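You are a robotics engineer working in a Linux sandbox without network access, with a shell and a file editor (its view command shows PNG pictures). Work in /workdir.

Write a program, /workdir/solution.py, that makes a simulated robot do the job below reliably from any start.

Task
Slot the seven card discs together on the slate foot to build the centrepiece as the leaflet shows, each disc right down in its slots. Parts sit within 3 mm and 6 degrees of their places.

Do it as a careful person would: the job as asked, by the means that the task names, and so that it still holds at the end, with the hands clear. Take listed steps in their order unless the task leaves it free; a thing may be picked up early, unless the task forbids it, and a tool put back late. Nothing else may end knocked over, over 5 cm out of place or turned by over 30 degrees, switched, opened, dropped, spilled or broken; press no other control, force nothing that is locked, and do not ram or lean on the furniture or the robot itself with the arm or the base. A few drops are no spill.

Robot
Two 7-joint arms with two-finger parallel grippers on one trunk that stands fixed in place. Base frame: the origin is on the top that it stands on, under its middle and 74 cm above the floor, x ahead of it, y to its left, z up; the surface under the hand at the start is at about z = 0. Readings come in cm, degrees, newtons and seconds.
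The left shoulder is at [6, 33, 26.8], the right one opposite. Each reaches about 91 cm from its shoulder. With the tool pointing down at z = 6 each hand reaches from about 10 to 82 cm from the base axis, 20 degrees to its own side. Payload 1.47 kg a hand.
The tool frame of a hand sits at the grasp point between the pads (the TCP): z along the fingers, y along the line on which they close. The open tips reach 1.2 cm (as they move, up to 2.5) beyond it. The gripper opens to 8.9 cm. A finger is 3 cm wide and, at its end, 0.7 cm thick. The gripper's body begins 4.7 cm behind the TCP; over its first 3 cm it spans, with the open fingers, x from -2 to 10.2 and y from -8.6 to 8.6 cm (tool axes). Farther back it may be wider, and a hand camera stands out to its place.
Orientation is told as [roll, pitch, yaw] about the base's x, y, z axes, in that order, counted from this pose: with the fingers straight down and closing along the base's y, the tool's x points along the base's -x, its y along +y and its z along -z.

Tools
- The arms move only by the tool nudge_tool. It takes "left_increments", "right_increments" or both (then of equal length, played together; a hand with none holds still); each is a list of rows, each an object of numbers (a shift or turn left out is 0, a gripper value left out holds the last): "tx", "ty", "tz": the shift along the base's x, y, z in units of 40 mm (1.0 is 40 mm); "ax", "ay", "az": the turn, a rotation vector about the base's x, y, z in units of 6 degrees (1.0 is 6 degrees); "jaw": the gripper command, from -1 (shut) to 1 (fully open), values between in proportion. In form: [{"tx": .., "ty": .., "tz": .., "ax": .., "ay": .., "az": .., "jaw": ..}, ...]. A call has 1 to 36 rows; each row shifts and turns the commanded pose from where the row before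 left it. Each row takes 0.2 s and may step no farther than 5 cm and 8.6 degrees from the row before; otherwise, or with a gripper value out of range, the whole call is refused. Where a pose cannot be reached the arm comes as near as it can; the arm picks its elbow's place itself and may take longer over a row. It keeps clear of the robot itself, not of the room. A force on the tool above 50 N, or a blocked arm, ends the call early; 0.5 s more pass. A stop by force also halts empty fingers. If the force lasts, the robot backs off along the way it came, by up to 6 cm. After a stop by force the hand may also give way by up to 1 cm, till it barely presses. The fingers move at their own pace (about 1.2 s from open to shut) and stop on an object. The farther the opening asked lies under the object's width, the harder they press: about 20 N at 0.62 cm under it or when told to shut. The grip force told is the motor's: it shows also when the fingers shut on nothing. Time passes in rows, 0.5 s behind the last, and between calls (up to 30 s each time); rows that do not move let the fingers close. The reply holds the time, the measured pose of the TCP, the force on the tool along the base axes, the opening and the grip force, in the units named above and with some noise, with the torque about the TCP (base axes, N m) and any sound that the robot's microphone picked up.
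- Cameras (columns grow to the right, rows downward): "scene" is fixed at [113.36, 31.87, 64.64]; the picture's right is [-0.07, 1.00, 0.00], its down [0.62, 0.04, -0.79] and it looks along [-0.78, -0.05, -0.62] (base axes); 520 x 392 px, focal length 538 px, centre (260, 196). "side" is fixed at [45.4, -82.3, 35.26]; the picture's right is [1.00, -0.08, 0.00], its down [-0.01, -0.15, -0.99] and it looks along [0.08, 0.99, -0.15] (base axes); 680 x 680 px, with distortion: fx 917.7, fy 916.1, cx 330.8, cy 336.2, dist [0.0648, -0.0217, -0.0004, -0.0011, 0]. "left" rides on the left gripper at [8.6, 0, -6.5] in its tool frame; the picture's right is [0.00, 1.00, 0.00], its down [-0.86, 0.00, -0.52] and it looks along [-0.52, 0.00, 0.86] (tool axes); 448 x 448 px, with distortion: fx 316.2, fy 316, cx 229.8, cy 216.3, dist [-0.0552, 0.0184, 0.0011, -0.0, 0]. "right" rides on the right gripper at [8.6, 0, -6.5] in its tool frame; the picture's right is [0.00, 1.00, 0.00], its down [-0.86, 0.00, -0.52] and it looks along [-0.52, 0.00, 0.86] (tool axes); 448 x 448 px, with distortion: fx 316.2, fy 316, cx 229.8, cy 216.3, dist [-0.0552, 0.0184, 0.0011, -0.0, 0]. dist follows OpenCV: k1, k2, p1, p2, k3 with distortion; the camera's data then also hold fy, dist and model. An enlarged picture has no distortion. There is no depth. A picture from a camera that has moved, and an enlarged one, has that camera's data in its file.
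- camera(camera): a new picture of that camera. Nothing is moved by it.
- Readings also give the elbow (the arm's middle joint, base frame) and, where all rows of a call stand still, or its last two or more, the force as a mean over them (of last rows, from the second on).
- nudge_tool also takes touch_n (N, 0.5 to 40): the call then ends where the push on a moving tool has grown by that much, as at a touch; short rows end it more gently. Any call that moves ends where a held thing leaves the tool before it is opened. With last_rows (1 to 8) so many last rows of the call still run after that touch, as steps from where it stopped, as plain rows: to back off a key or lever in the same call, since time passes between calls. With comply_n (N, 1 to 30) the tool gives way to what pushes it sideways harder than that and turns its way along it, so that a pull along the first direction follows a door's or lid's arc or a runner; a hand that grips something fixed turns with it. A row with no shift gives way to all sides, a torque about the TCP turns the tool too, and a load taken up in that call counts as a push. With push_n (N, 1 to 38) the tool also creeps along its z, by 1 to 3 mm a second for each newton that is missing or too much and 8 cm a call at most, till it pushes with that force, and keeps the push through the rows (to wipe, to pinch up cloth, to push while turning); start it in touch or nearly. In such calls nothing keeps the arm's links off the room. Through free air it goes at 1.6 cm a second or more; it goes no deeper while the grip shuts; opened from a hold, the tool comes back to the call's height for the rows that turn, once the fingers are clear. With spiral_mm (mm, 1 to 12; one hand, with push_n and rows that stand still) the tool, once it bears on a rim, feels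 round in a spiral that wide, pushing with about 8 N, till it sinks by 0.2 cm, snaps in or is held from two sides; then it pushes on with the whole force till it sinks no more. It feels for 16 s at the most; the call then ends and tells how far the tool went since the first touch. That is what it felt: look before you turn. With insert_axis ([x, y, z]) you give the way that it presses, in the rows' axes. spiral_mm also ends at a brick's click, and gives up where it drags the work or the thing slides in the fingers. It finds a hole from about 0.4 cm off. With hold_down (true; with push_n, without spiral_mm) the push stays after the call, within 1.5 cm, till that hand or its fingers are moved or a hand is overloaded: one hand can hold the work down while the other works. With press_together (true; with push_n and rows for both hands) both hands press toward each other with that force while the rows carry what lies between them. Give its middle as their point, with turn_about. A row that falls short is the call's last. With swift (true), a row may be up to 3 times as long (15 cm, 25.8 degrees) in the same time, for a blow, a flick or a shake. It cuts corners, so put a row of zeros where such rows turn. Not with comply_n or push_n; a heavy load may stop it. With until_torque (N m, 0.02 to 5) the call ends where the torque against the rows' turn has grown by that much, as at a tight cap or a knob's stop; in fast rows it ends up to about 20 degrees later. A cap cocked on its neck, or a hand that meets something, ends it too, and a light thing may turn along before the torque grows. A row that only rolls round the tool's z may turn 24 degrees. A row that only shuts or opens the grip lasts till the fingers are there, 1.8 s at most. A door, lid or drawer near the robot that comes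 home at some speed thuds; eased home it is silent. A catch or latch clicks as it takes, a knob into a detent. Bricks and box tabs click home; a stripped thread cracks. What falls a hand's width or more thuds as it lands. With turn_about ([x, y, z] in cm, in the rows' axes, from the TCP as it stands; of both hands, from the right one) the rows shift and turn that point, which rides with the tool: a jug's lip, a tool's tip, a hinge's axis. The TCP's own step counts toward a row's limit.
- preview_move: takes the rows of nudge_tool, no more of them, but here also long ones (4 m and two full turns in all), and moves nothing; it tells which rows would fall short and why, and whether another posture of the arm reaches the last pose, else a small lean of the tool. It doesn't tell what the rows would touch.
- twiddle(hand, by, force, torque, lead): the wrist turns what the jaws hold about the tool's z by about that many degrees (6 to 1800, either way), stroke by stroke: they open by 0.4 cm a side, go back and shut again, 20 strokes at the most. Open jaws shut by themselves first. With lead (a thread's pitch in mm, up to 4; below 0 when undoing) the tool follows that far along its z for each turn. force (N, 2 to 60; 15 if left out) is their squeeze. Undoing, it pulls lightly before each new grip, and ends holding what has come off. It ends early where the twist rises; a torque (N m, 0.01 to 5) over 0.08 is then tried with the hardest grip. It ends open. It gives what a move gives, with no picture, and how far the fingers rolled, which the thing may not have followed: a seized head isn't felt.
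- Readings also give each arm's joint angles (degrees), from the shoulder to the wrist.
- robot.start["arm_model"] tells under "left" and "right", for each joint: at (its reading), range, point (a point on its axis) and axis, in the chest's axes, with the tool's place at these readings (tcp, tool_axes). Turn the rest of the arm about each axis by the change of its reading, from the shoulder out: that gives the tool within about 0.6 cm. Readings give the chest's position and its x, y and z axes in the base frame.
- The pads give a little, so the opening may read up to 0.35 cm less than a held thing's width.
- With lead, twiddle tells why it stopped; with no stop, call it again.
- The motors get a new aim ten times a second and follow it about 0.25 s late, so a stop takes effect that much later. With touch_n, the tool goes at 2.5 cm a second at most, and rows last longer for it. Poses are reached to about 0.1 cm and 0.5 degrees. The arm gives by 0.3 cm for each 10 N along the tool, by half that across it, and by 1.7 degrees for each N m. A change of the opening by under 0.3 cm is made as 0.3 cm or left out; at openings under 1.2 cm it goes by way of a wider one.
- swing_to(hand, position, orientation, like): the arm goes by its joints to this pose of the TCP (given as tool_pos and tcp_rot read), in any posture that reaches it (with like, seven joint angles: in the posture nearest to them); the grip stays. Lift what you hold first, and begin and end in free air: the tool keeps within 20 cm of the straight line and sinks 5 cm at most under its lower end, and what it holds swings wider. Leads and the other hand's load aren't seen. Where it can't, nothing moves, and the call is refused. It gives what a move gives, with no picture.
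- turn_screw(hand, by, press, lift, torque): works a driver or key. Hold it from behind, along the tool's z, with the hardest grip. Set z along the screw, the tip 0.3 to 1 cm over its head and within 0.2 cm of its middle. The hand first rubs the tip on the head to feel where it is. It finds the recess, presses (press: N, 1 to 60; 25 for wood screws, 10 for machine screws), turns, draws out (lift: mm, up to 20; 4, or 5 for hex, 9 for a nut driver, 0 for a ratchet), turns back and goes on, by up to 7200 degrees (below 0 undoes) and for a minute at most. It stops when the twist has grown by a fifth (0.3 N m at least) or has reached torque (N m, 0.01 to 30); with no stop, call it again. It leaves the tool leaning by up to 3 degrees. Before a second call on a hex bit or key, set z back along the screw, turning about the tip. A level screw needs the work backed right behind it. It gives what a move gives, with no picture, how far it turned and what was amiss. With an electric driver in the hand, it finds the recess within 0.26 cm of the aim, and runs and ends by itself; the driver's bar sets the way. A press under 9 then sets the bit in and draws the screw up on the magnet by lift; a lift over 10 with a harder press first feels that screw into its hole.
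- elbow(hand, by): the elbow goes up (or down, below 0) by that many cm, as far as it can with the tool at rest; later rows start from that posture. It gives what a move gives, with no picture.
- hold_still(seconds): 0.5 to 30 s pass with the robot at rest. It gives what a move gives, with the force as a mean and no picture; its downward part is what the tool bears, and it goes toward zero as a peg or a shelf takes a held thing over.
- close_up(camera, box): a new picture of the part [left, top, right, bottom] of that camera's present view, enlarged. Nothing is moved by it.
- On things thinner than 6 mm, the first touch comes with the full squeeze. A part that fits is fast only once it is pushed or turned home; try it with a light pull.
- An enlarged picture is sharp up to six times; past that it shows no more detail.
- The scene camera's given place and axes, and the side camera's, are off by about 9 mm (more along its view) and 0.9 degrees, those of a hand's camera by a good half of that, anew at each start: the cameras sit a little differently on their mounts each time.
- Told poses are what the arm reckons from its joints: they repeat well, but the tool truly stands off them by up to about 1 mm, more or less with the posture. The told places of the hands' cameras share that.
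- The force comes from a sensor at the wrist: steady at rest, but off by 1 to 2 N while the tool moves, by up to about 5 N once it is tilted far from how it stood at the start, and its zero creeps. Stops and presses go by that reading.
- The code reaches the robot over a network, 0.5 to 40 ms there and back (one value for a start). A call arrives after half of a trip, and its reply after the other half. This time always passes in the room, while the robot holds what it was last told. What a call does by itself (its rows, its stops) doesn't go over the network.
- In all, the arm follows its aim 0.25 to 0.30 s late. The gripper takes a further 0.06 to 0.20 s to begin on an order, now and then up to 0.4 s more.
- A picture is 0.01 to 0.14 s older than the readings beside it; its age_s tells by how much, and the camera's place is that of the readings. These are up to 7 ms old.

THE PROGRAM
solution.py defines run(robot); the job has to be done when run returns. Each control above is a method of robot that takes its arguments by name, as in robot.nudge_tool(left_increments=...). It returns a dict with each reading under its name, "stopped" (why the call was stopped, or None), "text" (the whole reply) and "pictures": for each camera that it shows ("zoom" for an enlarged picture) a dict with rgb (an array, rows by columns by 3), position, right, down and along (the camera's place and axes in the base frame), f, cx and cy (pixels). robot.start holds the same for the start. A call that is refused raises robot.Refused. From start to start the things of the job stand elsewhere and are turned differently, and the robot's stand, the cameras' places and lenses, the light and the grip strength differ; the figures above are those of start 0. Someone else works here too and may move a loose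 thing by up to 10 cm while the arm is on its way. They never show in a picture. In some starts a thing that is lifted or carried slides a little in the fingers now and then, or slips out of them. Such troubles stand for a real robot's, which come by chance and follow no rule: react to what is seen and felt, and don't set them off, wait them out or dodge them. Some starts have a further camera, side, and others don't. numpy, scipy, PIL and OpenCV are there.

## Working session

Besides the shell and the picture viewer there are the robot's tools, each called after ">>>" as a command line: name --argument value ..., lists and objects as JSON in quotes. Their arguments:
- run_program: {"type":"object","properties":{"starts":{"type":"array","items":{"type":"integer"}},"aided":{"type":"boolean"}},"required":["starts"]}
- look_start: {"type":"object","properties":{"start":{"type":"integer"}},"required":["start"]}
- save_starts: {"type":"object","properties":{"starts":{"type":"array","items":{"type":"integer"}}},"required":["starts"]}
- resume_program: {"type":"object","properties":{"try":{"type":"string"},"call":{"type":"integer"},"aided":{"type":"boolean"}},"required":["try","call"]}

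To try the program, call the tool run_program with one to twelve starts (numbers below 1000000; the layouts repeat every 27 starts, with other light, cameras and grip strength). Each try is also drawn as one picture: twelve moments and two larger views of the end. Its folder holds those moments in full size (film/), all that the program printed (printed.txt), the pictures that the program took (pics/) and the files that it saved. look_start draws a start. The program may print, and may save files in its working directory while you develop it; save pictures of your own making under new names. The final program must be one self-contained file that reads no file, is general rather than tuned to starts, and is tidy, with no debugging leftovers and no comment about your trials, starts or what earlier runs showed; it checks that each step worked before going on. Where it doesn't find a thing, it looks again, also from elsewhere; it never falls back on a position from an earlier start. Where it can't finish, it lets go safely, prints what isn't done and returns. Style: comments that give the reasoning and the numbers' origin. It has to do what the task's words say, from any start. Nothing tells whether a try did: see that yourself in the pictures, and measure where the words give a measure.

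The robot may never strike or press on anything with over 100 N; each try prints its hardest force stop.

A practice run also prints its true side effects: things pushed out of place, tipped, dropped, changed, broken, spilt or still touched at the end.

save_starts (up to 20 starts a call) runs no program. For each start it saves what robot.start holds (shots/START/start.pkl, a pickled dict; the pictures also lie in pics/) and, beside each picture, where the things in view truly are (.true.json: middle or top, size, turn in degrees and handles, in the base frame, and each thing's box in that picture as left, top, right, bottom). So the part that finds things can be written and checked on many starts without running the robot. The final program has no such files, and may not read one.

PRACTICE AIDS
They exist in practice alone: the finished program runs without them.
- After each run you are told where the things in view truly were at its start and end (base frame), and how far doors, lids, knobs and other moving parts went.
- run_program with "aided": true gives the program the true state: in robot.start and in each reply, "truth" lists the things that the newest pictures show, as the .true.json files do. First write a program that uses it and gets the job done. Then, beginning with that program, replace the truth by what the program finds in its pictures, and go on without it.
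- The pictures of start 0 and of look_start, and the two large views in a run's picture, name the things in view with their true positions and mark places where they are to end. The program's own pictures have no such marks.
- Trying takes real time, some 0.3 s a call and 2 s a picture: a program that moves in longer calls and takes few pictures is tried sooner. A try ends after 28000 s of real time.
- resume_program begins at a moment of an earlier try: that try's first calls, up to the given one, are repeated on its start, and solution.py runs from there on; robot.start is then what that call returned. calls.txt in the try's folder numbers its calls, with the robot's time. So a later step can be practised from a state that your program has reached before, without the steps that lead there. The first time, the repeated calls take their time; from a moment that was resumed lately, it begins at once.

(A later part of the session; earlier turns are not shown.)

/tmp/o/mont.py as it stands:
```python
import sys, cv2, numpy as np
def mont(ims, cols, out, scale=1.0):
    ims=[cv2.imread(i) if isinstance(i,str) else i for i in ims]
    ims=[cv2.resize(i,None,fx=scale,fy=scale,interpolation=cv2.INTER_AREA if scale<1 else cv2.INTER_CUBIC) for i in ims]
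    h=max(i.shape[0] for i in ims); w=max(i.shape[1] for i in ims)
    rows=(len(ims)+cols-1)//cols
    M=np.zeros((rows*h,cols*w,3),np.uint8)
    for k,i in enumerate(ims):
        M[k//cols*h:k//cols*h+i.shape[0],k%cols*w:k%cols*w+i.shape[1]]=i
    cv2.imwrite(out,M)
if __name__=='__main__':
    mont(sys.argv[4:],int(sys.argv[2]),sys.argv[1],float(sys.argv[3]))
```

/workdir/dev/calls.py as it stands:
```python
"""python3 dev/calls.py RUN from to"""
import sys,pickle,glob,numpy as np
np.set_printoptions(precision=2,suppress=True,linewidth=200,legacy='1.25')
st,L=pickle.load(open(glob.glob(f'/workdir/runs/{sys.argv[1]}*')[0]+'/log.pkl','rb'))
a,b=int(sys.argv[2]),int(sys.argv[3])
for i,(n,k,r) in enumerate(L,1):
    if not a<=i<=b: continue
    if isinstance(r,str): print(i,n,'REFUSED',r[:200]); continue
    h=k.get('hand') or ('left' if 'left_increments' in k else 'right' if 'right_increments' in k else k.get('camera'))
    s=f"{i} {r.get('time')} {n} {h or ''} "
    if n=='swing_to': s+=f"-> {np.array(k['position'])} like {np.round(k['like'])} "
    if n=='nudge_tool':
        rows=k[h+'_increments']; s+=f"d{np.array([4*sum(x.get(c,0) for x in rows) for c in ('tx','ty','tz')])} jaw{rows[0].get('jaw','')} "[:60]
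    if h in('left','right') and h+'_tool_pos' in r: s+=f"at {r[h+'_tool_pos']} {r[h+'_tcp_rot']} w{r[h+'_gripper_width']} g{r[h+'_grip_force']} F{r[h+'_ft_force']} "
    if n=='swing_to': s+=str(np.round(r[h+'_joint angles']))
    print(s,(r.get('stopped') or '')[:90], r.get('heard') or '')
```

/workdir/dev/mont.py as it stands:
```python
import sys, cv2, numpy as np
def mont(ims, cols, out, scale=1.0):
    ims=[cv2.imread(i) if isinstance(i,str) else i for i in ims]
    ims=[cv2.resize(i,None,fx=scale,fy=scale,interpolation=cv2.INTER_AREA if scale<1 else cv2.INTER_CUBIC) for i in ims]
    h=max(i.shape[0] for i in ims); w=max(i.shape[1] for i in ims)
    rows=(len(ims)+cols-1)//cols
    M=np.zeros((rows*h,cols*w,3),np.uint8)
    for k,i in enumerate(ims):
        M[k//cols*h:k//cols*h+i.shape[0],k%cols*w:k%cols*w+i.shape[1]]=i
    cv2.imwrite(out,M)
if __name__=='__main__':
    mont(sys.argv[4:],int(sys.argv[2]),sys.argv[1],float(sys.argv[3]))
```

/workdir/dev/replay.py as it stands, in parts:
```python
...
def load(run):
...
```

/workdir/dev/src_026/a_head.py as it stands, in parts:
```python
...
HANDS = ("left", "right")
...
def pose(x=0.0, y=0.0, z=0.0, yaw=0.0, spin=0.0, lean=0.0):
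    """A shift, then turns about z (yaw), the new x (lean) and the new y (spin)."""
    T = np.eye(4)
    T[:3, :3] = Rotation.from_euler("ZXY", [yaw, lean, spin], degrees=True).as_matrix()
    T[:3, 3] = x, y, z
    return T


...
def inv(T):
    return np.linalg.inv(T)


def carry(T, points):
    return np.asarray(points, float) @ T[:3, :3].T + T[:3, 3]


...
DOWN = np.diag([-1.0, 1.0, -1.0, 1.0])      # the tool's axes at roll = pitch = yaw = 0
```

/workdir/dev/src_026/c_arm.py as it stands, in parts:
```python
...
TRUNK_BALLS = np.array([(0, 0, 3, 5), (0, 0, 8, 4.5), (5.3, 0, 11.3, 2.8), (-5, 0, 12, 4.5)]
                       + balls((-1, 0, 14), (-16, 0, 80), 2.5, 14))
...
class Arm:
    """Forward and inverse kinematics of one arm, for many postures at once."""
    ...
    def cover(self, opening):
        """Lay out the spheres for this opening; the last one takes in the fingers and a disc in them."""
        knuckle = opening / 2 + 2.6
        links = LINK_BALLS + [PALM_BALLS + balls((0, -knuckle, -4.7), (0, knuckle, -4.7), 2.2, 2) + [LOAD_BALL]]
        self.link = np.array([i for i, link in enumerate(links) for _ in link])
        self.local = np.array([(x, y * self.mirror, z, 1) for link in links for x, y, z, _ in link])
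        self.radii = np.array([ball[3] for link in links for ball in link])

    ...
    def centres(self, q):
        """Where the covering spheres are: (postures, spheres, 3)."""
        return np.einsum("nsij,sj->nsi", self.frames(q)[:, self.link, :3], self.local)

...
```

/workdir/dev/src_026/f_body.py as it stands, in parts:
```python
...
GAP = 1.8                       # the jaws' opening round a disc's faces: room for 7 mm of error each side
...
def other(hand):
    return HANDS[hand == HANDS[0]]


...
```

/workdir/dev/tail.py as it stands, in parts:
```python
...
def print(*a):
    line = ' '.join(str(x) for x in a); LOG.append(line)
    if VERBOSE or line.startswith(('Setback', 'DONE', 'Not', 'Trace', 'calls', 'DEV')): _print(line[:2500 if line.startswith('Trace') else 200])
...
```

```bash
cd /workdir && cat > dev/tr.py <<'E'
"""python3 dev/tr.py RUN from to hand : true things near a hand, in its frame"""
import sys,pickle,glob,numpy as np
exec(open('/workdir/src/a_head.py').read()); np.set_printoptions(precision=2,suppress=True,linewidth=200,legacy='1.25')
run,a,b,hand=sys.argv[1],int(sys.argv[2]),int(sys.argv[3]),sys.argv[4]
st,L=pickle.load(open(glob.glob(f'/workdir/runs/{run}*')[0]+'/log.pkl','rb')); R=dict(st)
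for i,(n,k,r) in enumerate(L,1):
    if isinstance(r,str): continue
    R.update(r)
    if not a<=i<=b: continue
    T=pose(*R[hand+'_tool_pos']); T[:3,:3]=Rotation.from_euler('xyz',R[hand+'_tcp_rot'],degrees=True).as_matrix(); T=T@DOWN
    s=f"{i} {n[:6]} {T[:3,3]} w{R[hand+'_gripper_width']} F{R[hand+'_ft_force']} {'STOP' if r.get('stopped') else ''}"
    for t in r.get('truth',[]):
        if t['name']=='slotted disc' and np.linalg.norm(t['centre']-carry(T,[0,0,3]))<3.7: s+=f" | disc {t['centre']} in hand {carry(inv(T),t['centre'])} tilt {t['tilt']} yaw {t['yaw']}"
        if t['name']=='slate foot' and np.linalg.norm(t['centre'][:2]-T[:2,3])<6: s+=f" | foot {t['centre'][:2]} {t['yaw']}"
    print(s)
E
python3 dev/tr.py 028_start6 60 99 right | cut -c1-220
```

```text
60 nudge_ [36.88 -2.07 42.42] w1.78 F[-0.2, 0.2, 0.1] 
61 hold_s [36.88 -2.06 42.42] w1.78 F[-0.2, 0.2, 0.1] 
62 close_ [36.88 -2.06 42.42] w1.78 F[-0.2, 0.2, 0.1] 
63 nudge_ [36.88 -2.07 42.42] w1.78 F[-0.2, 0.2, 0.0] 
64 nudge_ [36.88 -2.06 42.43] w1.78 F[-0.2, 0.2, 0.1] 
65 nudge_ [36.88 -2.06 42.42] w1.78 F[-0.3, 0.2, 0.2] 
66 nudge_ [36.88 -2.06 42.42] w1.78 F[-0.4, 0.2, 0.2] 
67 nudge_ [36.88 -2.06 42.42] w1.78 F[-0.3, 0.2, 0.1] 
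68 nudge_ [36.88 -2.07 42.42] w1.78 F[-0.2, 0.2, 0.0] STOP
69 close_ [36.88 -2.07 42.42] w1.78 F[-0.2, 0.2, 0.0] 
70 nudge_ [36.88 -2.06 42.42] w1.78 F[-0.3, 0.2, 0.0] 
71 nudge_ [36.88 -2.06 42.43] w1.78 F[-0.3, 0.2, 0.1] 
72 nudge_ [36.88 -2.07 42.43] w1.78 F[-0.3, 0.2, 0.0] 
73 nudge_ [36.88 -2.06 42.43] w1.78 F[-0.3, 0.3, 0.1] 
74 nudge_ [36.88 -2.06 42.42] w1.78 F[-0.3, 0.2, 0.1] STOP
75 nudge_ [36.88 -2.06 42.42] w1.78 F[-0.2, 0.3, 0.1] 
76 nudge_ [36.88 -2.06 42.43] w1.78 F[-0.2, 0.1, 0.1] 
77 nudge_ [36.88 -2.06 42.42] w1.78 F[-0.3, 0.2, 0.2] 
78 nudge_ [36.88 -2.06 42.42] w1.78 F[-0.2, 0.2, 0.1] 
79 nudge_ [36.88 -2.06 42.42] w1.78 F[-0.3, 0.3, 0.1] 
80 nudge_ [36.88 -2.07 42.43] w1.78 F[-0.2, 0.2, 0.1] STOP
81 nudge_ [36.88 -2.06 42.42] w1.78 F[-0.3, 0.3, 0.1] 
82 nudge_ [36.88 -2.07 42.43] w1.78 F[-0.2, 0.3, 0.1] 
83 nudge_ [36.88 -2.07 42.43] w1.78 F[-0.2, 0.2, 0.0] 
84 nudge_ [36.88 -2.07 42.43] w1.78 F[-0.2, 0.2, 0.0] 
85 nudge_ [36.88 -2.06 42.43] w1.78 F[-0.3, 0.2, 0.1] 
86 nudge_ [36.88 -2.07 42.42] w1.78 F[-0.3, 0.2, 0.1] STOP
87 nudge_ [36.88 -2.06 42.43] w1.78 F[-0.3, 0.3, 0.1] 
88 nudge_ [36.88 -2.06 42.42] w1.78 F[-0.3, 0.3, 0.0] 
89 nudge_ [36.88 -2.06 42.42] w1.78 F[-0.3, 0.2, 0.1] 
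90 nudge_ [36.88 -2.06 42.42] w1.78 F[-0.3, 0.3, 0.1] 
91 nudge_ [36.88 -2.06 42.42] w1.78 F[-0.3, 0.2, 0.1] STOP
92 nudge_ [36.88 -2.06 42.42] w1.78 F[-0.3, 0.2, 0.0] 
93 close_ [36.88 -2.06 42.42] w1.78 F[-0.3, 0.2, 0.0] 
94 swing_ [30.6  14.42 27.46] w1.78 F[-0.2, 0.0, 0.0] 
95 hold_s [30.64 14.42 27.45] w1.78 F[-0.2, 0.1, -0.1] 
96 close_ [30.64 14.42 27.45] w1.78 F[-0.2, 0.1, -0.1] 
97 nudge_ [30.64 14.42 27.45] w1.78 F[-0.1, 0.1, -0.1] 
98 hold_s [30.64 14.42 27.45] w1.78 F[-0.2, 0.0, -0.2] 
99 close_ [30.64 14.42 27.45] w1.78 F[-0.2, 0.0, -0.2] 
```

```bash
cd /workdir && python3 dev/tr.py 028_start6 60 99 left | cut -c1-220; python3 dev/mont.py view/m.jpg 2 1.2 runs/028_start6/pics/605_scene.png runs/028_start6/pics/760_scene.png runs/028_start6/pics/680_zoom.png runs/028_start6/pics/683_scene.png
```

```text
60 nudge_ [46.13 34.07 11.35] w0.24 F[0.0, 0.0, -0.1]  | foot [48.0, 34.8] 21.0 | disc [46.1, 34.1, 8.6] in hand [-0.03  0.01  2.75] tilt 0 yaw -69.0
61 hold_s [46.13 34.08 11.37] w0.24 F[0.0, -0.2, -0.3]  | foot [48.0, 34.8] 21.0 | disc [46.1, 34.1, 8.6] in hand [-0.02  0.02  2.77] tilt 0 yaw -69.0
62 close_ [46.13 34.08 11.37] w0.24 F[0.0, -0.2, -0.3]  | foot [48.0, 34.8] 21.0 | disc [46.1, 34.1, 8.6] in hand [-0.02  0.02  2.77] tilt 0 yaw -69.0
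63 nudge_ [46.39 34.45 11.79] w0.24 F[0.4, 0.1, -0.4]  | foot [48.0, 34.8] 21.0 | disc [46.4, 34.5, 9.0] in hand [-0.04 -0.03  2.79] tilt 0 yaw -69.0
64 nudge_ [46.28 34.43 11.79] w0.8 F[0.0, 0.0, -0.2]  | foot [48.0, 34.8] 21.0 | disc [46.2, 34.2, 6.3] in hand [0.2  0.16 5.49] tilt 7 yaw -71.0
65 nudge_ [46.28 34.43 11.78] w0.24 F[0.1, -0.1, -0.3]  | foot [48.0, 34.8] 21.0 | disc [46.2, 34.2, 6.3] in hand [0.2  0.16 5.48] tilt 5 yaw -69.0
66 nudge_ [46.18 34.18 11.76] w0.24 F[-1.3, 3.7, -0.1]  | foot [48.0, 34.7] 21.0 | disc [46.2, 34.1, 6.3] in hand [0.15 0.   5.46] tilt 3 yaw -69.0
67 nudge_ [46.14 34.09 11.75] w0.24 F[-1.3, 3.9, 0.4]  | foot [48.0, 34.7] 22.0 | disc [46.2, 34.0, 6.3] in hand [ 0.12 -0.01  5.45] tilt 3 yaw -69.0
68 nudge_ [46.22 34.   11.1 ] w0.24 F[0.1, 0.3, 0.0] STOP | foot [48.0, 34.7] 22.0 | disc [46.2, 34.0, 5.7] in hand [-0.04  0.05  5.4 ] tilt 1 yaw -69.0
69 close_ [46.22 34.   11.1 ] w0.24 F[0.1, 0.3, 0.0]  | foot [48.0, 34.7] 22.0 | disc [46.2, 34.0, 5.7] in hand [-0.04  0.05  5.4 ] tilt 1 yaw -69.0
70 nudge_ [46.17 33.91 11.85] w0.24 F[-0.2, 1.0, -0.3]  | foot [48.0, 34.7] 22.0 | disc [46.2, 33.9, 6.4] in hand [ 0.   -0.01  5.45] tilt 1 yaw -69.0
71 nudge_ [46.21 34.18 12.04] w0.24 F[1.0, -3.5, 0.6]  | foot [47.9, 34.8] 20.0 | disc [46.1, 34.2, 6.6] in hand [-0.07  0.11  5.44] tilt 2 yaw -69.0
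72 nudge_ [46.1  34.32 11.92] w0.24 F[1.4, -4.3, 2.3]  | foot [47.9, 34.9] 19.0 | disc [46.0, 34.3, 6.5] in hand [0.08 0.12 5.42] tilt 2 yaw -69.0
73 nudge_ [46.05 34.33 11.91] w0.24 F[1.4, -4.6, 1.4]  | foot [47.8, 34.9] 19.0 | disc [46.0, 34.3, 6.5] in hand [0.11 0.08 5.41] tilt 2 yaw -69.0
74 nudge_ [46.09 34.38 11.74] w0.24 F[-0.9, 0.2, -1.2] STOP | foot [47.8, 34.9] 19.0 | disc [46.0, 34.3, 6.3] in hand [0.15 0.14 5.44] tilt 3 yaw -70.0
75 nudge_ [46.14 34.38 11.99] w0.24 F[0.0, -0.1, -0.2]  | foot [47.8, 34.9] 19.0 | disc [46.1, 34.3, 6.6] in hand [0.15 0.11 5.39] tilt 3 yaw -69.0
76 nudge_ [46.01 34.23 11.98] w0.24 F[-1.2, 3.1, 0.7]  | foot [47.8, 34.9] 19.0 | disc [46.0, 34.3, 6.6] in hand [ 0.08 -0.02  5.38] tilt 1 yaw -69.0
77 nudge_ [46.15 34.14 11.96] w0.24 F[-1.6, 3.2, 0.3]  | foot [47.9, 34.7] 20.0 | disc [46.1, 34.1, 6.5] in hand [0.12 0.06 5.46] tilt 2 yaw -69.0
78 nudge_ [46.13 34.03 11.97] w0.24 F[-1.5, 3.3, -0.3]  | foot [47.9, 34.6] 21.0 | disc [46.1, 34.0, 6.6] in hand [0.08 0.02 5.37] tilt 2 yaw -69.0
79 nudge_ [46.12 34.05 11.97] w0.24 F[-1.1, 2.4, -1.0]  | foot [47.9, 34.6] 21.0 | disc [46.1, 34.0, 6.6] in hand [0.09 0.02 5.37] tilt 2 yaw -69.0
80 nudge_ [46.28 33.97 11.04] w0.24 F[-0.2, 0.2, 0.4] STOP | foot [47.9, 34.6] 21.0 | disc [46.1, 33.9, 5.6] in hand [0.05 0.18 5.44] tilt 4 yaw -69.0
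81 nudge_ [46.28 33.97 11.87] w0.24 F[0.0, 0.3, -0.5]  | foot [47.9, 34.6] 21.0 | disc [46.1, 34.0, 6.5] in hand [-0.04  0.16  5.37] tilt 3 yaw -69.0
82 nudge_ [46.05 34.29 11.93] w0.24 F[0.7, -3.7, 0.3]  | foot [47.7, 34.8] 18.0 | disc [45.9, 34.3, 6.5] in hand [-0.01  0.14  5.43] tilt 3 yaw -69.0
83 nudge_ [46.02 34.49 11.94] w0.28 F[0.6, -4.0, 0.7]  | foot [47.6, 34.9] 16.0 | disc [45.8, 34.4, 6.5] in hand [0.09 0.27 5.44] tilt 5 yaw -69.0
84 nudge_ [46.02 34.5  11.93] w0.28 F[0.8, -3.9, 0.8]  | foot [47.6, 34.9] 16.0 | disc [45.8, 34.4, 6.5] in hand [0.1  0.27 5.43] tilt 5 yaw -69.0
85 nudge_ [45.97 34.59 11.92] w0.28 F[0.7, -4.2, 0.9]  | foot [47.5, 34.9] 16.0 | disc [45.7, 34.5, 6.5] in hand [0.07 0.31 5.42] tilt 5 yaw -69.0
86 nudge_ [46.   34.63 11.91] w0.24 F[1.3, -2.5, -0.1] STOP | foot [47.5, 34.9] 16.0 | disc [45.7, 34.5, 6.5] in hand [0.09 0.36 5.41] tilt 6 yaw -69.0
87 nudge_ [45.93 34.59 11.92] w0.28 F[0.9, -3.1, 0.2]  | foot [47.5, 34.9] 16.0 | disc [45.7, 34.5, 6.5] in hand [0.09 0.25 5.42] tilt 5 yaw -69.0
88 nudge_ [45.99 34.3  11.85] w0.24 F[-1.6, 3.3, 0.6]  | foot [47.5, 34.9] 16.0 | disc [45.7, 34.3, 6.5] in hand [0.09 0.26 5.35] tilt 5 yaw -69.0
89 nudge_ [46.25 33.96 11.91] w0.24 F[-1.6, 2.9, -0.2]  | foot [47.6, 34.6] 20.0 | disc [45.9, 33.9, 6.5] in hand [0.01 0.36 5.41] tilt 8 yaw -69.0
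90 nudge_ [46.2  33.95 11.91] w0.24 F[-1.2, 2.9, -0.4]  | foot [47.6, 34.6] 20.0 | disc [45.8, 33.9, 6.5] in hand [-0.03  0.4   5.41] tilt 7 yaw -69.0
91 nudge_ [46.26 33.9  11.63] w0.24 F[-0.8, 1.4, -1.2] STOP | foot [47.6, 34.6] 20.0 | disc [45.9, 33.9, 6.3] in hand [-0.03  0.37  5.33] tilt 7 yaw -70.0
92 nudge_ [46.28 33.74 14.57] w0.24 F[0.1, -0.1, -0.1]  | foot [47.6, 34.5] 20.0 | disc [45.9, 33.7, 9.2] in hand [-0.06  0.4   5.37] tilt 6 yaw -69.0
93 close_ [46.28 33.74 14.57] w0.24 F[0.1, -0.1, -0.1]  | foot [47.6, 34.5] 20.0 | disc [45.9, 33.7, 9.2] in hand [-0.06  0.4   5.37] tilt 6 yaw -69.0
94 swing_ [46.28 33.76 14.54] w0.24 F[0.3, -0.3, -0.2]  | foot [47.6, 34.5] 20.0 | disc [46.0, 33.7, 9.2] in hand [-0.01  0.31  5.34] tilt 6 yaw -69.0
95 hold_s [46.28 33.76 14.54] w0.24 F[-0.3, -0.1, -0.1]  | foot [47.6, 34.5] 20.0 | disc [46.0, 33.7, 9.2] in hand [-0.01  0.31  5.34] tilt 6 yaw -69.0
96 close_ [46.28 33.76 14.54] w0.24 F[-0.3, -0.1, -0.1]  | foot [47.6, 34.5] 20.0 | disc [46.0, 33.7, 9.2] in hand [-0.01  0.31  5.34] tilt 6 yaw -69.0
97 nudge_ [46.07 34.44 14.04] w0.24 F[-0.1, 0.2, -0.3]  | foot [47.6, 34.5] 20.0 | disc [45.9, 34.0, 8.7] in hand [-0.04  0.3   5.35] tilt 7 yaw -69.0
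98 hold_s [46.09 34.43 14.04] w0.24 F[-0.1, 0.0, -0.2]  | foot [47.6, 34.5] 20.0 | disc [45.9, 34.0, 8.7] in hand [-0.06  0.31  5.35] tilt 7 yaw -69.0
99 close_ [46.09 34.43 14.04] w0.24 F[-0.1, 0.0, -0.2]  | foot [47.6, 34.5] 20.0 | disc [45.9, 34.0, 8.7] in hand [-0.06  0.31  5.35] tilt 7 yaw -69.0
```

View /workdir/view/m.jpg

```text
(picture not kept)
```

```bash
cd /workdir && cat > dev/t_gap.py <<'E'
"""python3 dev/t_gap.py RUN call hand : closest pairs of the arm model at that call"""
import sys,pickle,glob
for f in sorted(glob.glob('/workdir/src/*.py')): exec(compile(open(f).read(),f,'exec'))
np.set_printoptions(precision=1,suppress=True,linewidth=200,legacy='1.25')
st,L=pickle.load(open(glob.glob(f'/workdir/runs/{sys.argv[1]}*')[0]+'/log.pkl','rb')); R=dict(st)
for n,k,r in L[:int(sys.argv[2])]:
    if not isinstance(r,str): R.update(r)
print(r if isinstance(r,str) else r['text'][:600])
h=sys.argv[3]; A={x:Arm(st['arm_model'][x],st['chest position']) for x in HANDS}
for x in HANDS: A[x].cover(max(R[x+'_gripper_width'],GAP))
a,b=A[h],A[other(h)]
q=np.array(R[h+'_joint angles']); print('q',q,'other',R[other(h)+'_joint angles'],R[other(h)+'_tool_pos'],'elbow',R[h+'_elbow'])
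c=a.centres(q)[0]; d=b.centres(np.array(R[other(h)+'_joint angles']))[0]
def least(G,la,lb,tag,pa):
    for idx in np.argsort(G.ravel())[:3]:
        i,j=np.unravel_index(idx,G.shape); print(tag,'gap',G[i,j].round(1),'link',la[i],'ball',i,pa[i],'vs',lb[j])
least(cdist(c,d)-np.add.outer(a.radii,b.radii),a.link,b.link,'other arm',c)
least(cdist(c,TRUNK_BALLS[:,:3])-np.add.outer(a.radii,TRUNK_BALLS[:,3]),a.link,TRUNK_BALLS,'trunk',c)
G=cdist(c,c)-np.add.outer(a.radii,a.radii); G[np.subtract.outer(a.link,a.link)<3]=99; least(G,a.link,a.link,'self',c)
E
python3 dev/t_gap.py 028_start6 553 left; echo; python3 dev/t_gap.py 028_start6 704 left
```

```text
time: 811.3
left_tool_pos: [15.38, 47.87, 59.78]
left_tcp_rot: [0.8, -0.3, 87.6]
left_ft_force: [0.4, 0.0, -0.4]
left_moment: [-0.02, 0.09, -0.01]
left_gripper_width: 0.0
left_grip_force: 18.5
left_joint angles: [72.3, -47.7, -15.3, 64.0, -33.4, 160.2, -62.2]
left_elbow: [1.8, 50.79, 50.3]
right_tool_pos: [48.22, -21.64, 42.48]
right_tcp_rot: [0.1, 0.1, -165.1]
right_ft_force: [-0.3, 0.6, 0.0]
right_moment: [-0.09, -0.01, -0.01]
right_gripper_width: 1.78
right_grip_force: 0.0
right_joint angles: [23.0, -5.1, -7.3, 90.0, -0.7, 95.0, 0.7]
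right_elbow: [8.69, -32.63, 56.39]
the left forearm leant
q [ 72.3 -47.7 -15.3  64.  -33.4 160.2 -62.2] other [23.0, -5.1, -7.3, 90.0, -0.7, 95.0, 0.7] [48.22, -21.64, 42.48] elbow [1.8, 50.79, 50.3]
other arm gap 48.3 link 2 ball 6 [ 0.3 31.2 26.8] vs 2
other arm gap 49.0 link 2 ball 6 [ 0.3 31.2 26.8] vs 2
other arm gap 50.1 link 1 ball 5 [ 6.  33.  26.8] vs 2
trunk gap 23.5 link 0 ball 0 [ 6.  33.   2.8] vs [0. 0. 3. 5.]
trunk gap 23.8 link 2 ball 6 [ 0.3 31.2 26.8] vs [-3.3  0.  24.2  2.5]
trunk gap 23.8 link 0 ball 1 [ 6.  33.   7.1] vs [0. 0. 3. 5.]
self gap 2.2 link 7 ball 31 [15.3 47.9 56.8] vs 4
self gap 2.3 link 7 ball 31 [15.3 47.9 56.8] vs 4
self gap 2.6 link 7 ball 23 [13.5 47.9 68.8] vs 4

time: 1040.9
left_tool_pos: [-3.62, 8.59, 43.06]
left_tcp_rot: [0.0, -2.5, -140.8]
left_ft_force: [0.1, 0.0, -0.6]
left_moment: [-0.01, 0.04, -0.01]
left_gripper_width: 0.24
left_grip_force: 18.4
left_joint angles: [62.6, -45.6, 23.6, 115.9, 19.6, 105.1, 124.4]
left_elbow: [-4.0, 47.6, 50.7]
right_tool_pos: [4.32, -47.61, 37.98]
right_tcp_rot: [-0.1, 0.0, 160.0]
right_ft_force: [-0.1, 0.5, 0.1]
right_moment: [-0.1, 0.02, -0.02]
right_gripper_width: 1.78
right_grip_force: 0.1
right_joint angles: [-25.6, -74.3, -19.3, 132.1, -21.3, 119.7, -21.9]
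right_elbow: [-18.99, -23.0, 39.5]
the left upper 
q [ 62.6 -45.6  23.6 115.9  19.6 105.1 124.4] other [-25.6, -74.3, -19.3, 132.1, -21.3, 119.7, -21.9] [4.32, -47.61, 37.98] elbow [-4.0, 47.6, 50.7]
other arm gap 24.9 link 7 ball 31 [-3.8  8.5 40.1] vs 2
other arm gap 25.0 link 7 ball 31 [-3.8  8.5 40.1] vs 3
other arm gap 25.7 link 7 ball 31 [-3.8  8.5 40.1] vs 3
trunk gap 1.8 link 7 ball 28 [-6.9  5.9 54.3] vs [-10.2   0.   54.6   2.5]
trunk gap 2.3 link 7 ball 31 [-3.8  8.5 40.1] vs [-6.8  0.  39.4  2.5]
trunk gap 2.9 link 7 ball 28 [-6.9  5.9 54.3] vs [-9.1  0.  49.5  2.5]
self gap 12.9 link 7 ball 25 [-3.2  8.9 57. ] vs 4
self gap 14.3 link 7 ball 24 [-4.6 10.4 52. ] vs 4
self gap 14.9 link 7 ball 27 [ 1.4 12.6 53.3] vs 4
```

```bash
cd /workdir && sed -n '/DEV at call 211/,/DEV at call 246/p' runs/028_start19/full.txt | grep -v "trace\|spins" | cut -c1-150; python3 dev/calls.py 028_start19 240 250 | cut -c1-220; echo; sed -n '/DEV at call 174/,/DEV at call 280/p' runs/028_start25/full.txt | grep -v "trace\|spins" | cut -c1-150 | tail -32;  python3 dev/calls.py 028_start25 262 280 | cut -c1-250
```

```text
DEV at call 211 291.0
seek (0, 0) 1.17 [ 31.68 -50.52   2.84] [ 0.1  -0.39  0.92]
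   closer 2.46 [ 31.76 -50.36   2.28] [-0.05 -0.35  0.93]
   closer 3.26 [ 32.02 -50.02   1.54] [-0.18 -0.27  0.95]
[59] stray [ 31.84 -49.9    1.16] [124.1  -8.5  72.8] support [0.99, 0.85] 630 [-0.25 -0.17  0.96]
===== grey 302.7
choose 80.8 loose grey disc right rim tilt 3 route 53.6
[60] measure [ 31.89 -49.89   1.22] [122.8  -7.3  72.6] support [0.87] 347 [-0.01  0.04  0.06 -0.23 -0.02 -0.36]
[61] measure [ 31.82 -49.92   1.2 ] [122.8  -7.3  72.3] support [0.85, 0.93] 676 [ 0.    0.01 -0.07 -0.24 -0.02  0.02]
[62] in fingers [-0.04 -0.02  1.05] [ 88.5  -1.2 -74.9] support [0.92] 305 
   meeting 44.6 6 3.6 230 21
[63] in fingers [-0.03  0.03  0.77] [ 75.  163.9 -74.4] support [0.95] 308 
Setback: the left hand touched something on its way
DEV at call 246 342.7
240 332.6 swing_to right -> [ 16.26 -11.51  30.18] like [108. -61.  -0. 158. -42.  90. -98.] at [16.22, -11.57, 30.17] [-14.7, -39.8, 33.5] w6.96 g16.0 F[0.5, 0.6, -0.3] [106. -62.   1. 158. -41.  89. -99.]  
241 336.2 swing_to left -> [28.72 -4.98 39.25] like [ 35.   6.  -5. 100.  56. 109. 138.] at [28.73, -4.98, 39.21] [-64.2, -11.9, -65.9] w2.4 g0.1 F[0.8, -0.1, 0.4] [ 42.   6. -12. 100.  57. 109. 137.]  
242 337.1 swing_to left -> [28.56 -4.82 35.69] like [ 37.   7.  -7. 104.  55. 106. 134.] at [28.57, -4.84, 35.65] [-64.3, -11.7, -65.9] w2.4 g0.0 F[0.6, 0.0, 0.5] [ 42.   7. -12. 105.  56. 106. 133.]  
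243 338.1 hold_still    
244 None close_up right   
245 340.9 nudge_tool left d[-18.34 -10.03  -9.61] jaw at [28.63, -4.85, 35.49] [-63.7, -11.5, -65.9] w2.4 g0.2 F[0.4, 0.1, 0.4]  stopped in row 1 (left hand): the arm was blocked (forearm on something outside); the comm 
246 342.7 nudge_tool left d[-14.04  -7.73  -7.04] jaw at [26.65, -5.96, 34.38] [-70.7, -20.5, -43.7] w2.4 g0.1 F[0.9, 0.0, -0.2]  stopped in row 6 (left hand): the arm was blocked (forearm on something outside); the comm
247 343.5 nudge_tool right d[-0.01  0.02  0.  ] jaw at [16.24, -11.6, 30.17] [-14.7, -39.8, 33.4] w6.96 g16.6 F[0.3, 0.5, -0.4]   
248 344.9 nudge_tool left d[1.93 1.13 1.27] jaw at [28.59, -4.84, 35.72] [-64.3, -11.9, -65.8] w2.4 g0.1 F[0.3, 0.3, 0.3]   
249 345.9 hold_still    
250 None close_up right   

[51] locate foot [ 20.13 -11.5    0.02] [109.8   0.    0. ] support [0.93] 892 
calibration right [ 0.    0.01 -0.    0.17  0.06  0.45 -0.04 -0.32 -0.16 -0.05 -0.37 -0.13] 0.035
[52] measure [19.42 17.17  1.38] [-3.5 78.6 68.5] support [0.99] 310 [-0.01 -0.07 -0.03 -0.56  0.23 -0.34]
[53] measure [19.44 17.15  1.31] [-3.2 78.6 69.1] support [0.99, 0.98] 600 [ 0.01 -0.07  0.02  0.    0.2   0.53]
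[54] in fingers [-0.07  0.06  1.46] [ -87.7 -132.7  -74.8] support [0.92] 316 
   meeting 37.9 8 12.7 442 35
[55] in fingers [-0.06  0.05  1.35] [ -88.  -133.1  -74.8] support [0.88] 315 
[56] in fingers [ 0.06 -0.07  4.33] [180.  179.7   0. ] support [0.91] 151 
[57] locate foot [ 19.75 -11.42   0.13] [109.4   0.    0. ] support [0.93] 753 
   mouths [ 1.99  0.01 -1.06 -2.01  0.02 -1.08] held [ 0.06 -0.07  4.33] -179.7
[58] in fingers [ 0.06 -0.09  4.33] [180.  179.7   0. ] support [0.9] 150 
[59] locate foot [ 19.77 -11.42   0.1 ] [109.4   0.    0. ] support [0.91] 753 
   mouths [ 1.99  0.01 -1.07 -2.01  0.01 -1.09] held [ 0.06 -0.09  4.33] -179.7
   lowered True [ 0.03 -0.02 -0.16] [-0.6, 0.6, 0.2]
   swing off 254 [79. -0. -6. 90.  0. 90. 35.] [-18.  -0.  18.   0.  -0.  -0.  -0.]
   swing off 255 [ 72.  -1.  -3. 117.  -0.  64.  88.] [-14.  -0.  14.   0.   0.  -0.  -0.]
[60] locate foot [ 19.82 -11.35   0.1 ] [109.5   0.    0. ] support [0.87] 1109 
CHECK grey [ 0.01 -0.02 -0.03] [ 0.23 -0.33  0.15] 0.94
===== grey 369.8
choose 38.7 rack for 3 left  tilt 0 route 6.5
[61] locate rack for 3 [ 23.26 -27.07  -0.01] [115.6   0.    0. ] support [0.69] 647 
[62] measure [ 18.32 -29.48   4.16] [115.6   1.5  -0.2] support [0.96] 267 [-0.04 -0.   -0.03 -0.24  1.54 -0.  ]
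   card [0.26 0.19 0.13] [50, 6, 21, 33] [248, 248, 117, 168]
Setback: the left arm falls short
DEV at call 269 385.0
===== grey 386.0
choose 53.9 rack for 3 left  tilt 2 route 6.5
[63] locate rack for 3 [ 23.26 -27.07  -0.01] [115.6   0.    0. ] support [0.76] 631 
[64] measure [ 18.32 -29.48   4.16] [115.6   1.5  -0.2] support [0.95] 260 [-0.    0.    0.    0.07 -0.06 -0.02]
   card [0.28 0.2  0.06] [46, 6, 24, 31] [238, 238, 115, 170]
Setback: the left arm falls short
DEV at call 280 397.1
262 377.6 nudge_tool left d[0 0 0] jaw-0.5955056179775281 at [28.0, -30.23, 25.21] [-0.2, 0.0, 175.1] w1.79 g0.1 F[-0.7, 0.3, -0.4]   
263 379.1 swing_to right -> [ 48.61 -45.42  40.52] like [ 45.  -5. -60.  90.   0.  95.   0.] at [48.68, -45.35, 40.47] [-4.4, -2.5, 165.2] w1.79 g0.0 F[-0.5, -0.3, 0.0] [ 42.  -4. -57.  90.   1.  95.  -0.]  
264 380.9 swing_to left -> [ 18.21 -29.32  18.36] like [79. 34.  0. 78. -1. 67. 15.] at [18.19, -29.4, 18.4] [-0.4, 1.6, 115.6] w1.79 g0.0 F[-0.5, 0.3, -0.3] [78. 34.  2. 78. -2. 67. 16.]  
265 382.0 nudge_tool left d[ 0.02  0.08 -7.04] jaw at [18.21, -29.29, 16.9] [-0.4, 1.5, 115.8] w1.79 g0.1 F[-0.6, 0.1, -0.6]   
266 382.8 nudge_tool left d[ 0.   -0.03 -5.54] jaw at [18.21, -29.28, 16.92] [-0.4, 1.5, 115.8] w1.79 g0.0 F[-0.4, 0.1, -0.5]   
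267 383.5 nudge_tool left d[ 0.   -0.04 -5.56] jaw at [18.22, -29.28, 16.92] [-0.4, 1.5, 115.8] w1.79 g0.1 F[-0.6, 0.2, -0.6]   
268 384.3 nudge_tool left d[-0.01 -0.04 -5.56] jaw at [18.21, -29.28, 16.92] [-0.4, 1.5, 115.8] w1.79 g0.0 F[-0.6, 0.3, -0.5]   
269 385.0 nudge_tool left d[ 0.   -0.04 -5.56] jaw at [18.22, -29.28, 16.92] [-0.4, 1.5, 115.8] w1.79 g0.0 F[-0.5, 0.2, -0.5]   
270 386.0 nudge_tool left d[0. 0. 3.] jaw at [18.24, -29.26, 18.88] [-0.4, 1.5, 115.8] w1.79 g0.0 F[-0.6, 0.3, -0.4]   
271 389.0 swing_to left -> [ 28.29 -30.24  25.16] like [71. 47. -1. 44.  1. 89. 66.] at [28.3, -30.21, 25.05] [-0.2, 0.1, 175.8] w1.79 g0.1 F[-0.7, 0.1, -0.8] [72. 47. -2. 44.  2. 89. 66.]  
272 390.0 hold_still    
273 None close_up left   
274 391.2 nudge_tool left d[0 0 0] jaw-0.5955056179775281 at [28.32, -30.25, 25.13] [-0.1, 0.1, 175.7] w1.79 g0.0 F[-0.4, 0.4, -0.3]   
275 393.1 swing_to left -> [ 18.2  -29.29  17.95] like [79. 34.  0. 79. -1. 66. 15.] at [18.18, -29.26, 17.95] [-0.4, 1.6, 115.7] w1.79 g0.0 F[-0.5, 0.0, -0.3] [78. 34.  2. 79. -2. 66. 16.]  
276 394.1 nudge_tool left d[ 0.02 -0.03 -5.  ] jaw at [18.2, -29.28, 16.87] [-0.3, 1.6, 115.9] w1.79 g0.1 F[-0.5, 0.3, -0.3]   
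277 394.8 nudge_tool left d[-0.   -0.01 -3.92] jaw at [18.19, -29.28, 16.89] [-0.4, 1.6, 115.9] w1.79 g0.1 F[-0.4, 0.2, -0.2]   
278 395.6 nudge_tool left d[ 0.01 -0.01 -3.94] jaw at [18.19, -29.28, 16.88] [-0.4, 1.6, 115.9] w1.79 g0.1 F[-0.4, 0.3, -0.4]   
279 396.3 nudge_tool left d[ 0.01 -0.01 -3.93] jaw at [18.19, -29.28, 16.88] [-0.4, 1.6, 115.9] w1.79 g0.0 F[-0.3, 0.2, -0.3]   
280 397.1 nudge_tool left d[ 0.01 -0.01 -3.93] jaw at [18.2, -29.28, 16.88] [-0.4, 1.6, 115.9] w1.79 g0.1 F[-0.4, 0.3, -0.3]   
```

```bash
cd /workdir && python3 - <<'E'
import pickle,glob
def txt(run,i):
    st,L=pickle.load(open(glob.glob(f'/workdir/runs/{run}*')[0]+'/log.pkl','rb'))
    r=L[i-1][2]; t=r['text']; print(run,i,[l for l in t.split('\n') if ':' not in l[:22] or l.startswith('stopped')][:6], {k:v for k,v in r.items() if k not in('text','truth','pictures') and not k.startswith(('left_','right_'))})
txt('028_start6',553); txt('028_start6',704); txt('028_start19',245); txt('028_start19',246); txt('028_start25',265); txt('028_start25',266)
# every unusual line in any reply of the recent runs
import collections,re
for d in sorted(glob.glob('/workdir/runs/02[5-8]*')):
    try: st,L=pickle.load(open(d+'/log.pkl','rb'))
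    except Exception: continue
    for i,(n,k,r) in enumerate(L,1):
        if isinstance(r,str): continue
        for l in r['text'].split('\n'):
            if 'leant' in l or 'blocked' in l or 'bump' in l or 'struck' in l: print(d[-11:],i,n,l[:200])
E
python3 dev/t_gap.py 028_start19 245 left | tail -11; python3 dev/t_gap.py 028_start25 266 left | tail -11
```

```text
028_start6 553 ['the left forearm leant on something, up to 38 N', 'stopped (left hand): the arm was blocked; the commanded pose is now the measured one'] {'stopped': 'stopped (left hand): the arm was blocked; the commanded pose is now the measured one', 'time': 811.3, 'the left forearm leant on something, up to 38 N': '', 'chest position': [-0.02, 0.0, 26.8], 'chest axes': [[1.0, 0.0, -0.0001], [0.0, 1.0, 0.0], [0.0001, 0.0, 1.0]], 'stops so far': 1, 'stopped (left hand)': 'the arm was blocked; the commanded pose is now the measured one'}
028_start6 704 ['the left upper arm leant on something, up to 104 N', 'hardest press of base, trunk or arm so far: 74 N', 'stopped (left hand): the arm was blocked; the commanded pose is now the measured one'] {'stopped': 'stopped (left hand): the arm was blocked; the commanded pose is now the measured one', 'time': 1040.9, 'the left upper arm leant on something, up to 104 N': '', 'chest position': [-0.02, 0.0, 26.8], 'chest axes': [[1.0, 0.0, 0.0], [0.0, 1.0, 0.0], [0.0, 0.0, 1.0]], 'hardest press of base, trunk or arm so far': '74 N', 'stops so far': 2, 'stopped (left hand)': 'the arm was blocked; the commanded pose is now the measured one'}
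028_start19 245 ["left joints allow a turn about the tool's z of: [360.0, -30.0]", 'the left forearm leant on something, up to 25 N', 'stopped in row 1 (left hand): the arm was blocked (forearm on something outside); the commanded pose is now the measured one'] {'stopped': 'stopped in row 1 (left hand): the arm was blocked (forearm on something outside); the commanded pose is now the measured one', 'time': 340.9, "left joints allow a turn about the tool's z of": [360.0, -30.0], 'the left forearm leant on something, up to 25 N': '', 'chest position': [-0.01, 0.01, 26.8], 'chest axes': [[1.0, 0.0, 0.0], [0.0, 1.0, 0.0], [0.0, 0.0, 1.0]], 'head pan, tilt': [-47.4, 62.2], 'stops so far': 1, 'stopped in row 1 (left hand)': 'the arm was blocked (forearm on something outside); the commanded pose is now the measured one'}
028_start19 246 ["left joints allow a turn about the tool's z of: [360.0, -40.0]", 'the left forearm leant on something, up to 17 N', 'stopped in row 6 (left hand): the arm was blocked (forearm on something outside); the commanded pose is now the measured one'] {'stopped': 'stopped in row 6 (left hand): the arm was blocked (forearm on something outside); the commanded pose is now the measured one', 'time': 342.7, "left joints allow a turn about the tool's z of": [360.0, -40.0], 'the left forearm leant on something, up to 17 N': '', 'chest position': [-0.01, 0.01, 26.8], 'chest axes': [[1.0, 0.0001, 0.0001], [-0.0001, 1.0, 0.0001], [-0.0001, -0.0001, 1.0]], 'head pan, tilt': [-47.4, 62.2], 'stops so far': 2, 'stopped in row 6 (left hand)': 'the arm was blocked (forearm on something outside); the commanded pose is now the measured one'}
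028_start25 265 ['left hand out of reach, approached as far as the arm can: row 1 (row 1: the arm would meet the other arm; short by 0.9 cm and 0.0 degrees)', "left joints allow a turn about the tool's z of: [0.0, -50.0]"] {'stopped': None, 'time': 382.0, 'left hand out of reach, approached as far as the arm can': 'row 1 (row 1: the arm would meet the other arm; short by 0.9 cm and 0.0 degrees)', "left joints allow a turn about the tool's z of": [0.0, -50.0], 'chest position': [0.01, -0.01, 26.82], 'chest axes': [[1.0, 0.0, 0.0], [0.0, 1.0, 0.0], [0.0, 0.0, 1.0]]}
028_start25 266 ['left hand out of reach, approached as far as the arm can: row 1 (row 1: the arm would meet the other arm; short by 1.9 cm and 0.0 degrees)', "left joints allow a turn about the tool's z of: [0.0, -50.0]"] {'stopped': None, 'time': 382.8, 'left hand out of reach, approached as far as the arm can': 'row 1 (row 1: the arm would meet the other arm; short by 1.9 cm and 0.0 degrees)', "left joints allow a turn about the tool's z of": [0.0, -50.0], 'chest position': [0.01, -0.01, 26.82], 'chest axes': [[1.0, 0.0, 0.0], [0.0, 1.0, 0.0], [0.0, 0.0, 1.0]]}
025_start23 299 swing_to the right wrist leant on something, up to 14 N
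028_start19 245 nudge_tool the left forearm leant on something, up to 25 N
028_start19 245 nudge_tool stopped in row 1 (left hand): the arm was blocked (forearm on something outside); the commanded pose is now the measured one
028_start19 246 nudge_tool the left forearm leant on something, up to 17 N
028_start19 246 nudge_tool stopped in row 6 (left hand): the arm was blocked (forearm on something outside); the commanded pose is now the measured one
028_start19 247 nudge_tool the left forearm leant on something, up to 6 N
028_start19 248 nudge_tool the left forearm leant on something, up to 10 N
/028_start6 553 swing_to the left forearm leant on something, up to 38 N
/028_start6 553 swing_to stopped (left hand): the arm was blocked; the commanded pose is now the measured one
/028_start6 557 swing_to the left forearm leant on something, up to 8 N
/028_start6 704 swing_to the left upper arm leant on something, up to 104 N
/028_start6 704 swing_to stopped (left hand): the arm was blocked; the commanded pose is now the measured one
left joints allo
q [-40.1  30.6  86.9 107.9  32.2  85.8 150.4] other [106.0, -61.7, 1.2, 158.0, -40.8, 88.8, -98.7] [16.26, -11.58, 30.17] elbow [21.01, 38.8, 51.92]
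other arm gap 2.9 link 7 ball 31 [26.3 -6.2 34.2] vs 7
other arm gap 9.2 link 7 ball 31 [26.3 -6.2 34.2] vs 7
other arm gap 9.3 link 7 ball 31 [26.3 -6.2 34.2] vs 7
trunk gap 23.5 link 0 ball 0 [ 6.  33.   2.8] vs [0. 0. 3. 5.]
trunk gap 23.7 link 2 ball 6 [ 9.9 28.4 26.8] vs [-3.3  0.  24.2  2.5]
trunk gap 23.8 link 0 ball 1 [ 6.  33.   7.1] vs [0. 0. 3. 5.]
self gap 15.1 link 7 ball 25 [39.6  1.4 41.6] vs 4
self gap 15.8 link 7 ball 26 [30.7  7.2 36.8] vs 4
self gap 16.2 link 7 ball 27 [34.4  5.2 38.8] vs 4
rig
q [77.6 34.2  2.2 79.5 -2.2 64.9 16.1] other [41.4, -4.5, -56.7, 90.1, 0.6, 94.8, -0.3] [48.68, -45.34, 40.47] elbow [10.29, 12.62, 48.12]
other arm gap 1.7 link 7 ball 23 [ 16.2 -30.   25.9] vs 1
other arm gap 1.9 link 7 ball 29 [ 14.9 -30.8  21.6] vs 1
other arm gap 2.8 link 7 ball 23 [ 16.2 -30.   25.9] vs 1
trunk gap 15.0 link 3 ball 11 [10.3 12.6 48.1] vs [-7.9  0.  44.5  2.5]
trunk gap 15.4 link 3 ball 11 [10.3 12.6 48.1] vs [-6.8  0.  39.4  2.5]
trunk gap 15.7 link 3 ball 11 [10.3 12.6 48.1] vs [-9.1  0.  49.5  2.5]
self gap 16.8 link 7 ball 25 [ 17.9 -29.   31. ] vs 4
self gap 17.8 link 7 ball 28 [ 15.9 -24.9  27.8] vs 4
self gap 20.4 link 4 ball 12 [16.2 13.7 48. ] vs 1
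```

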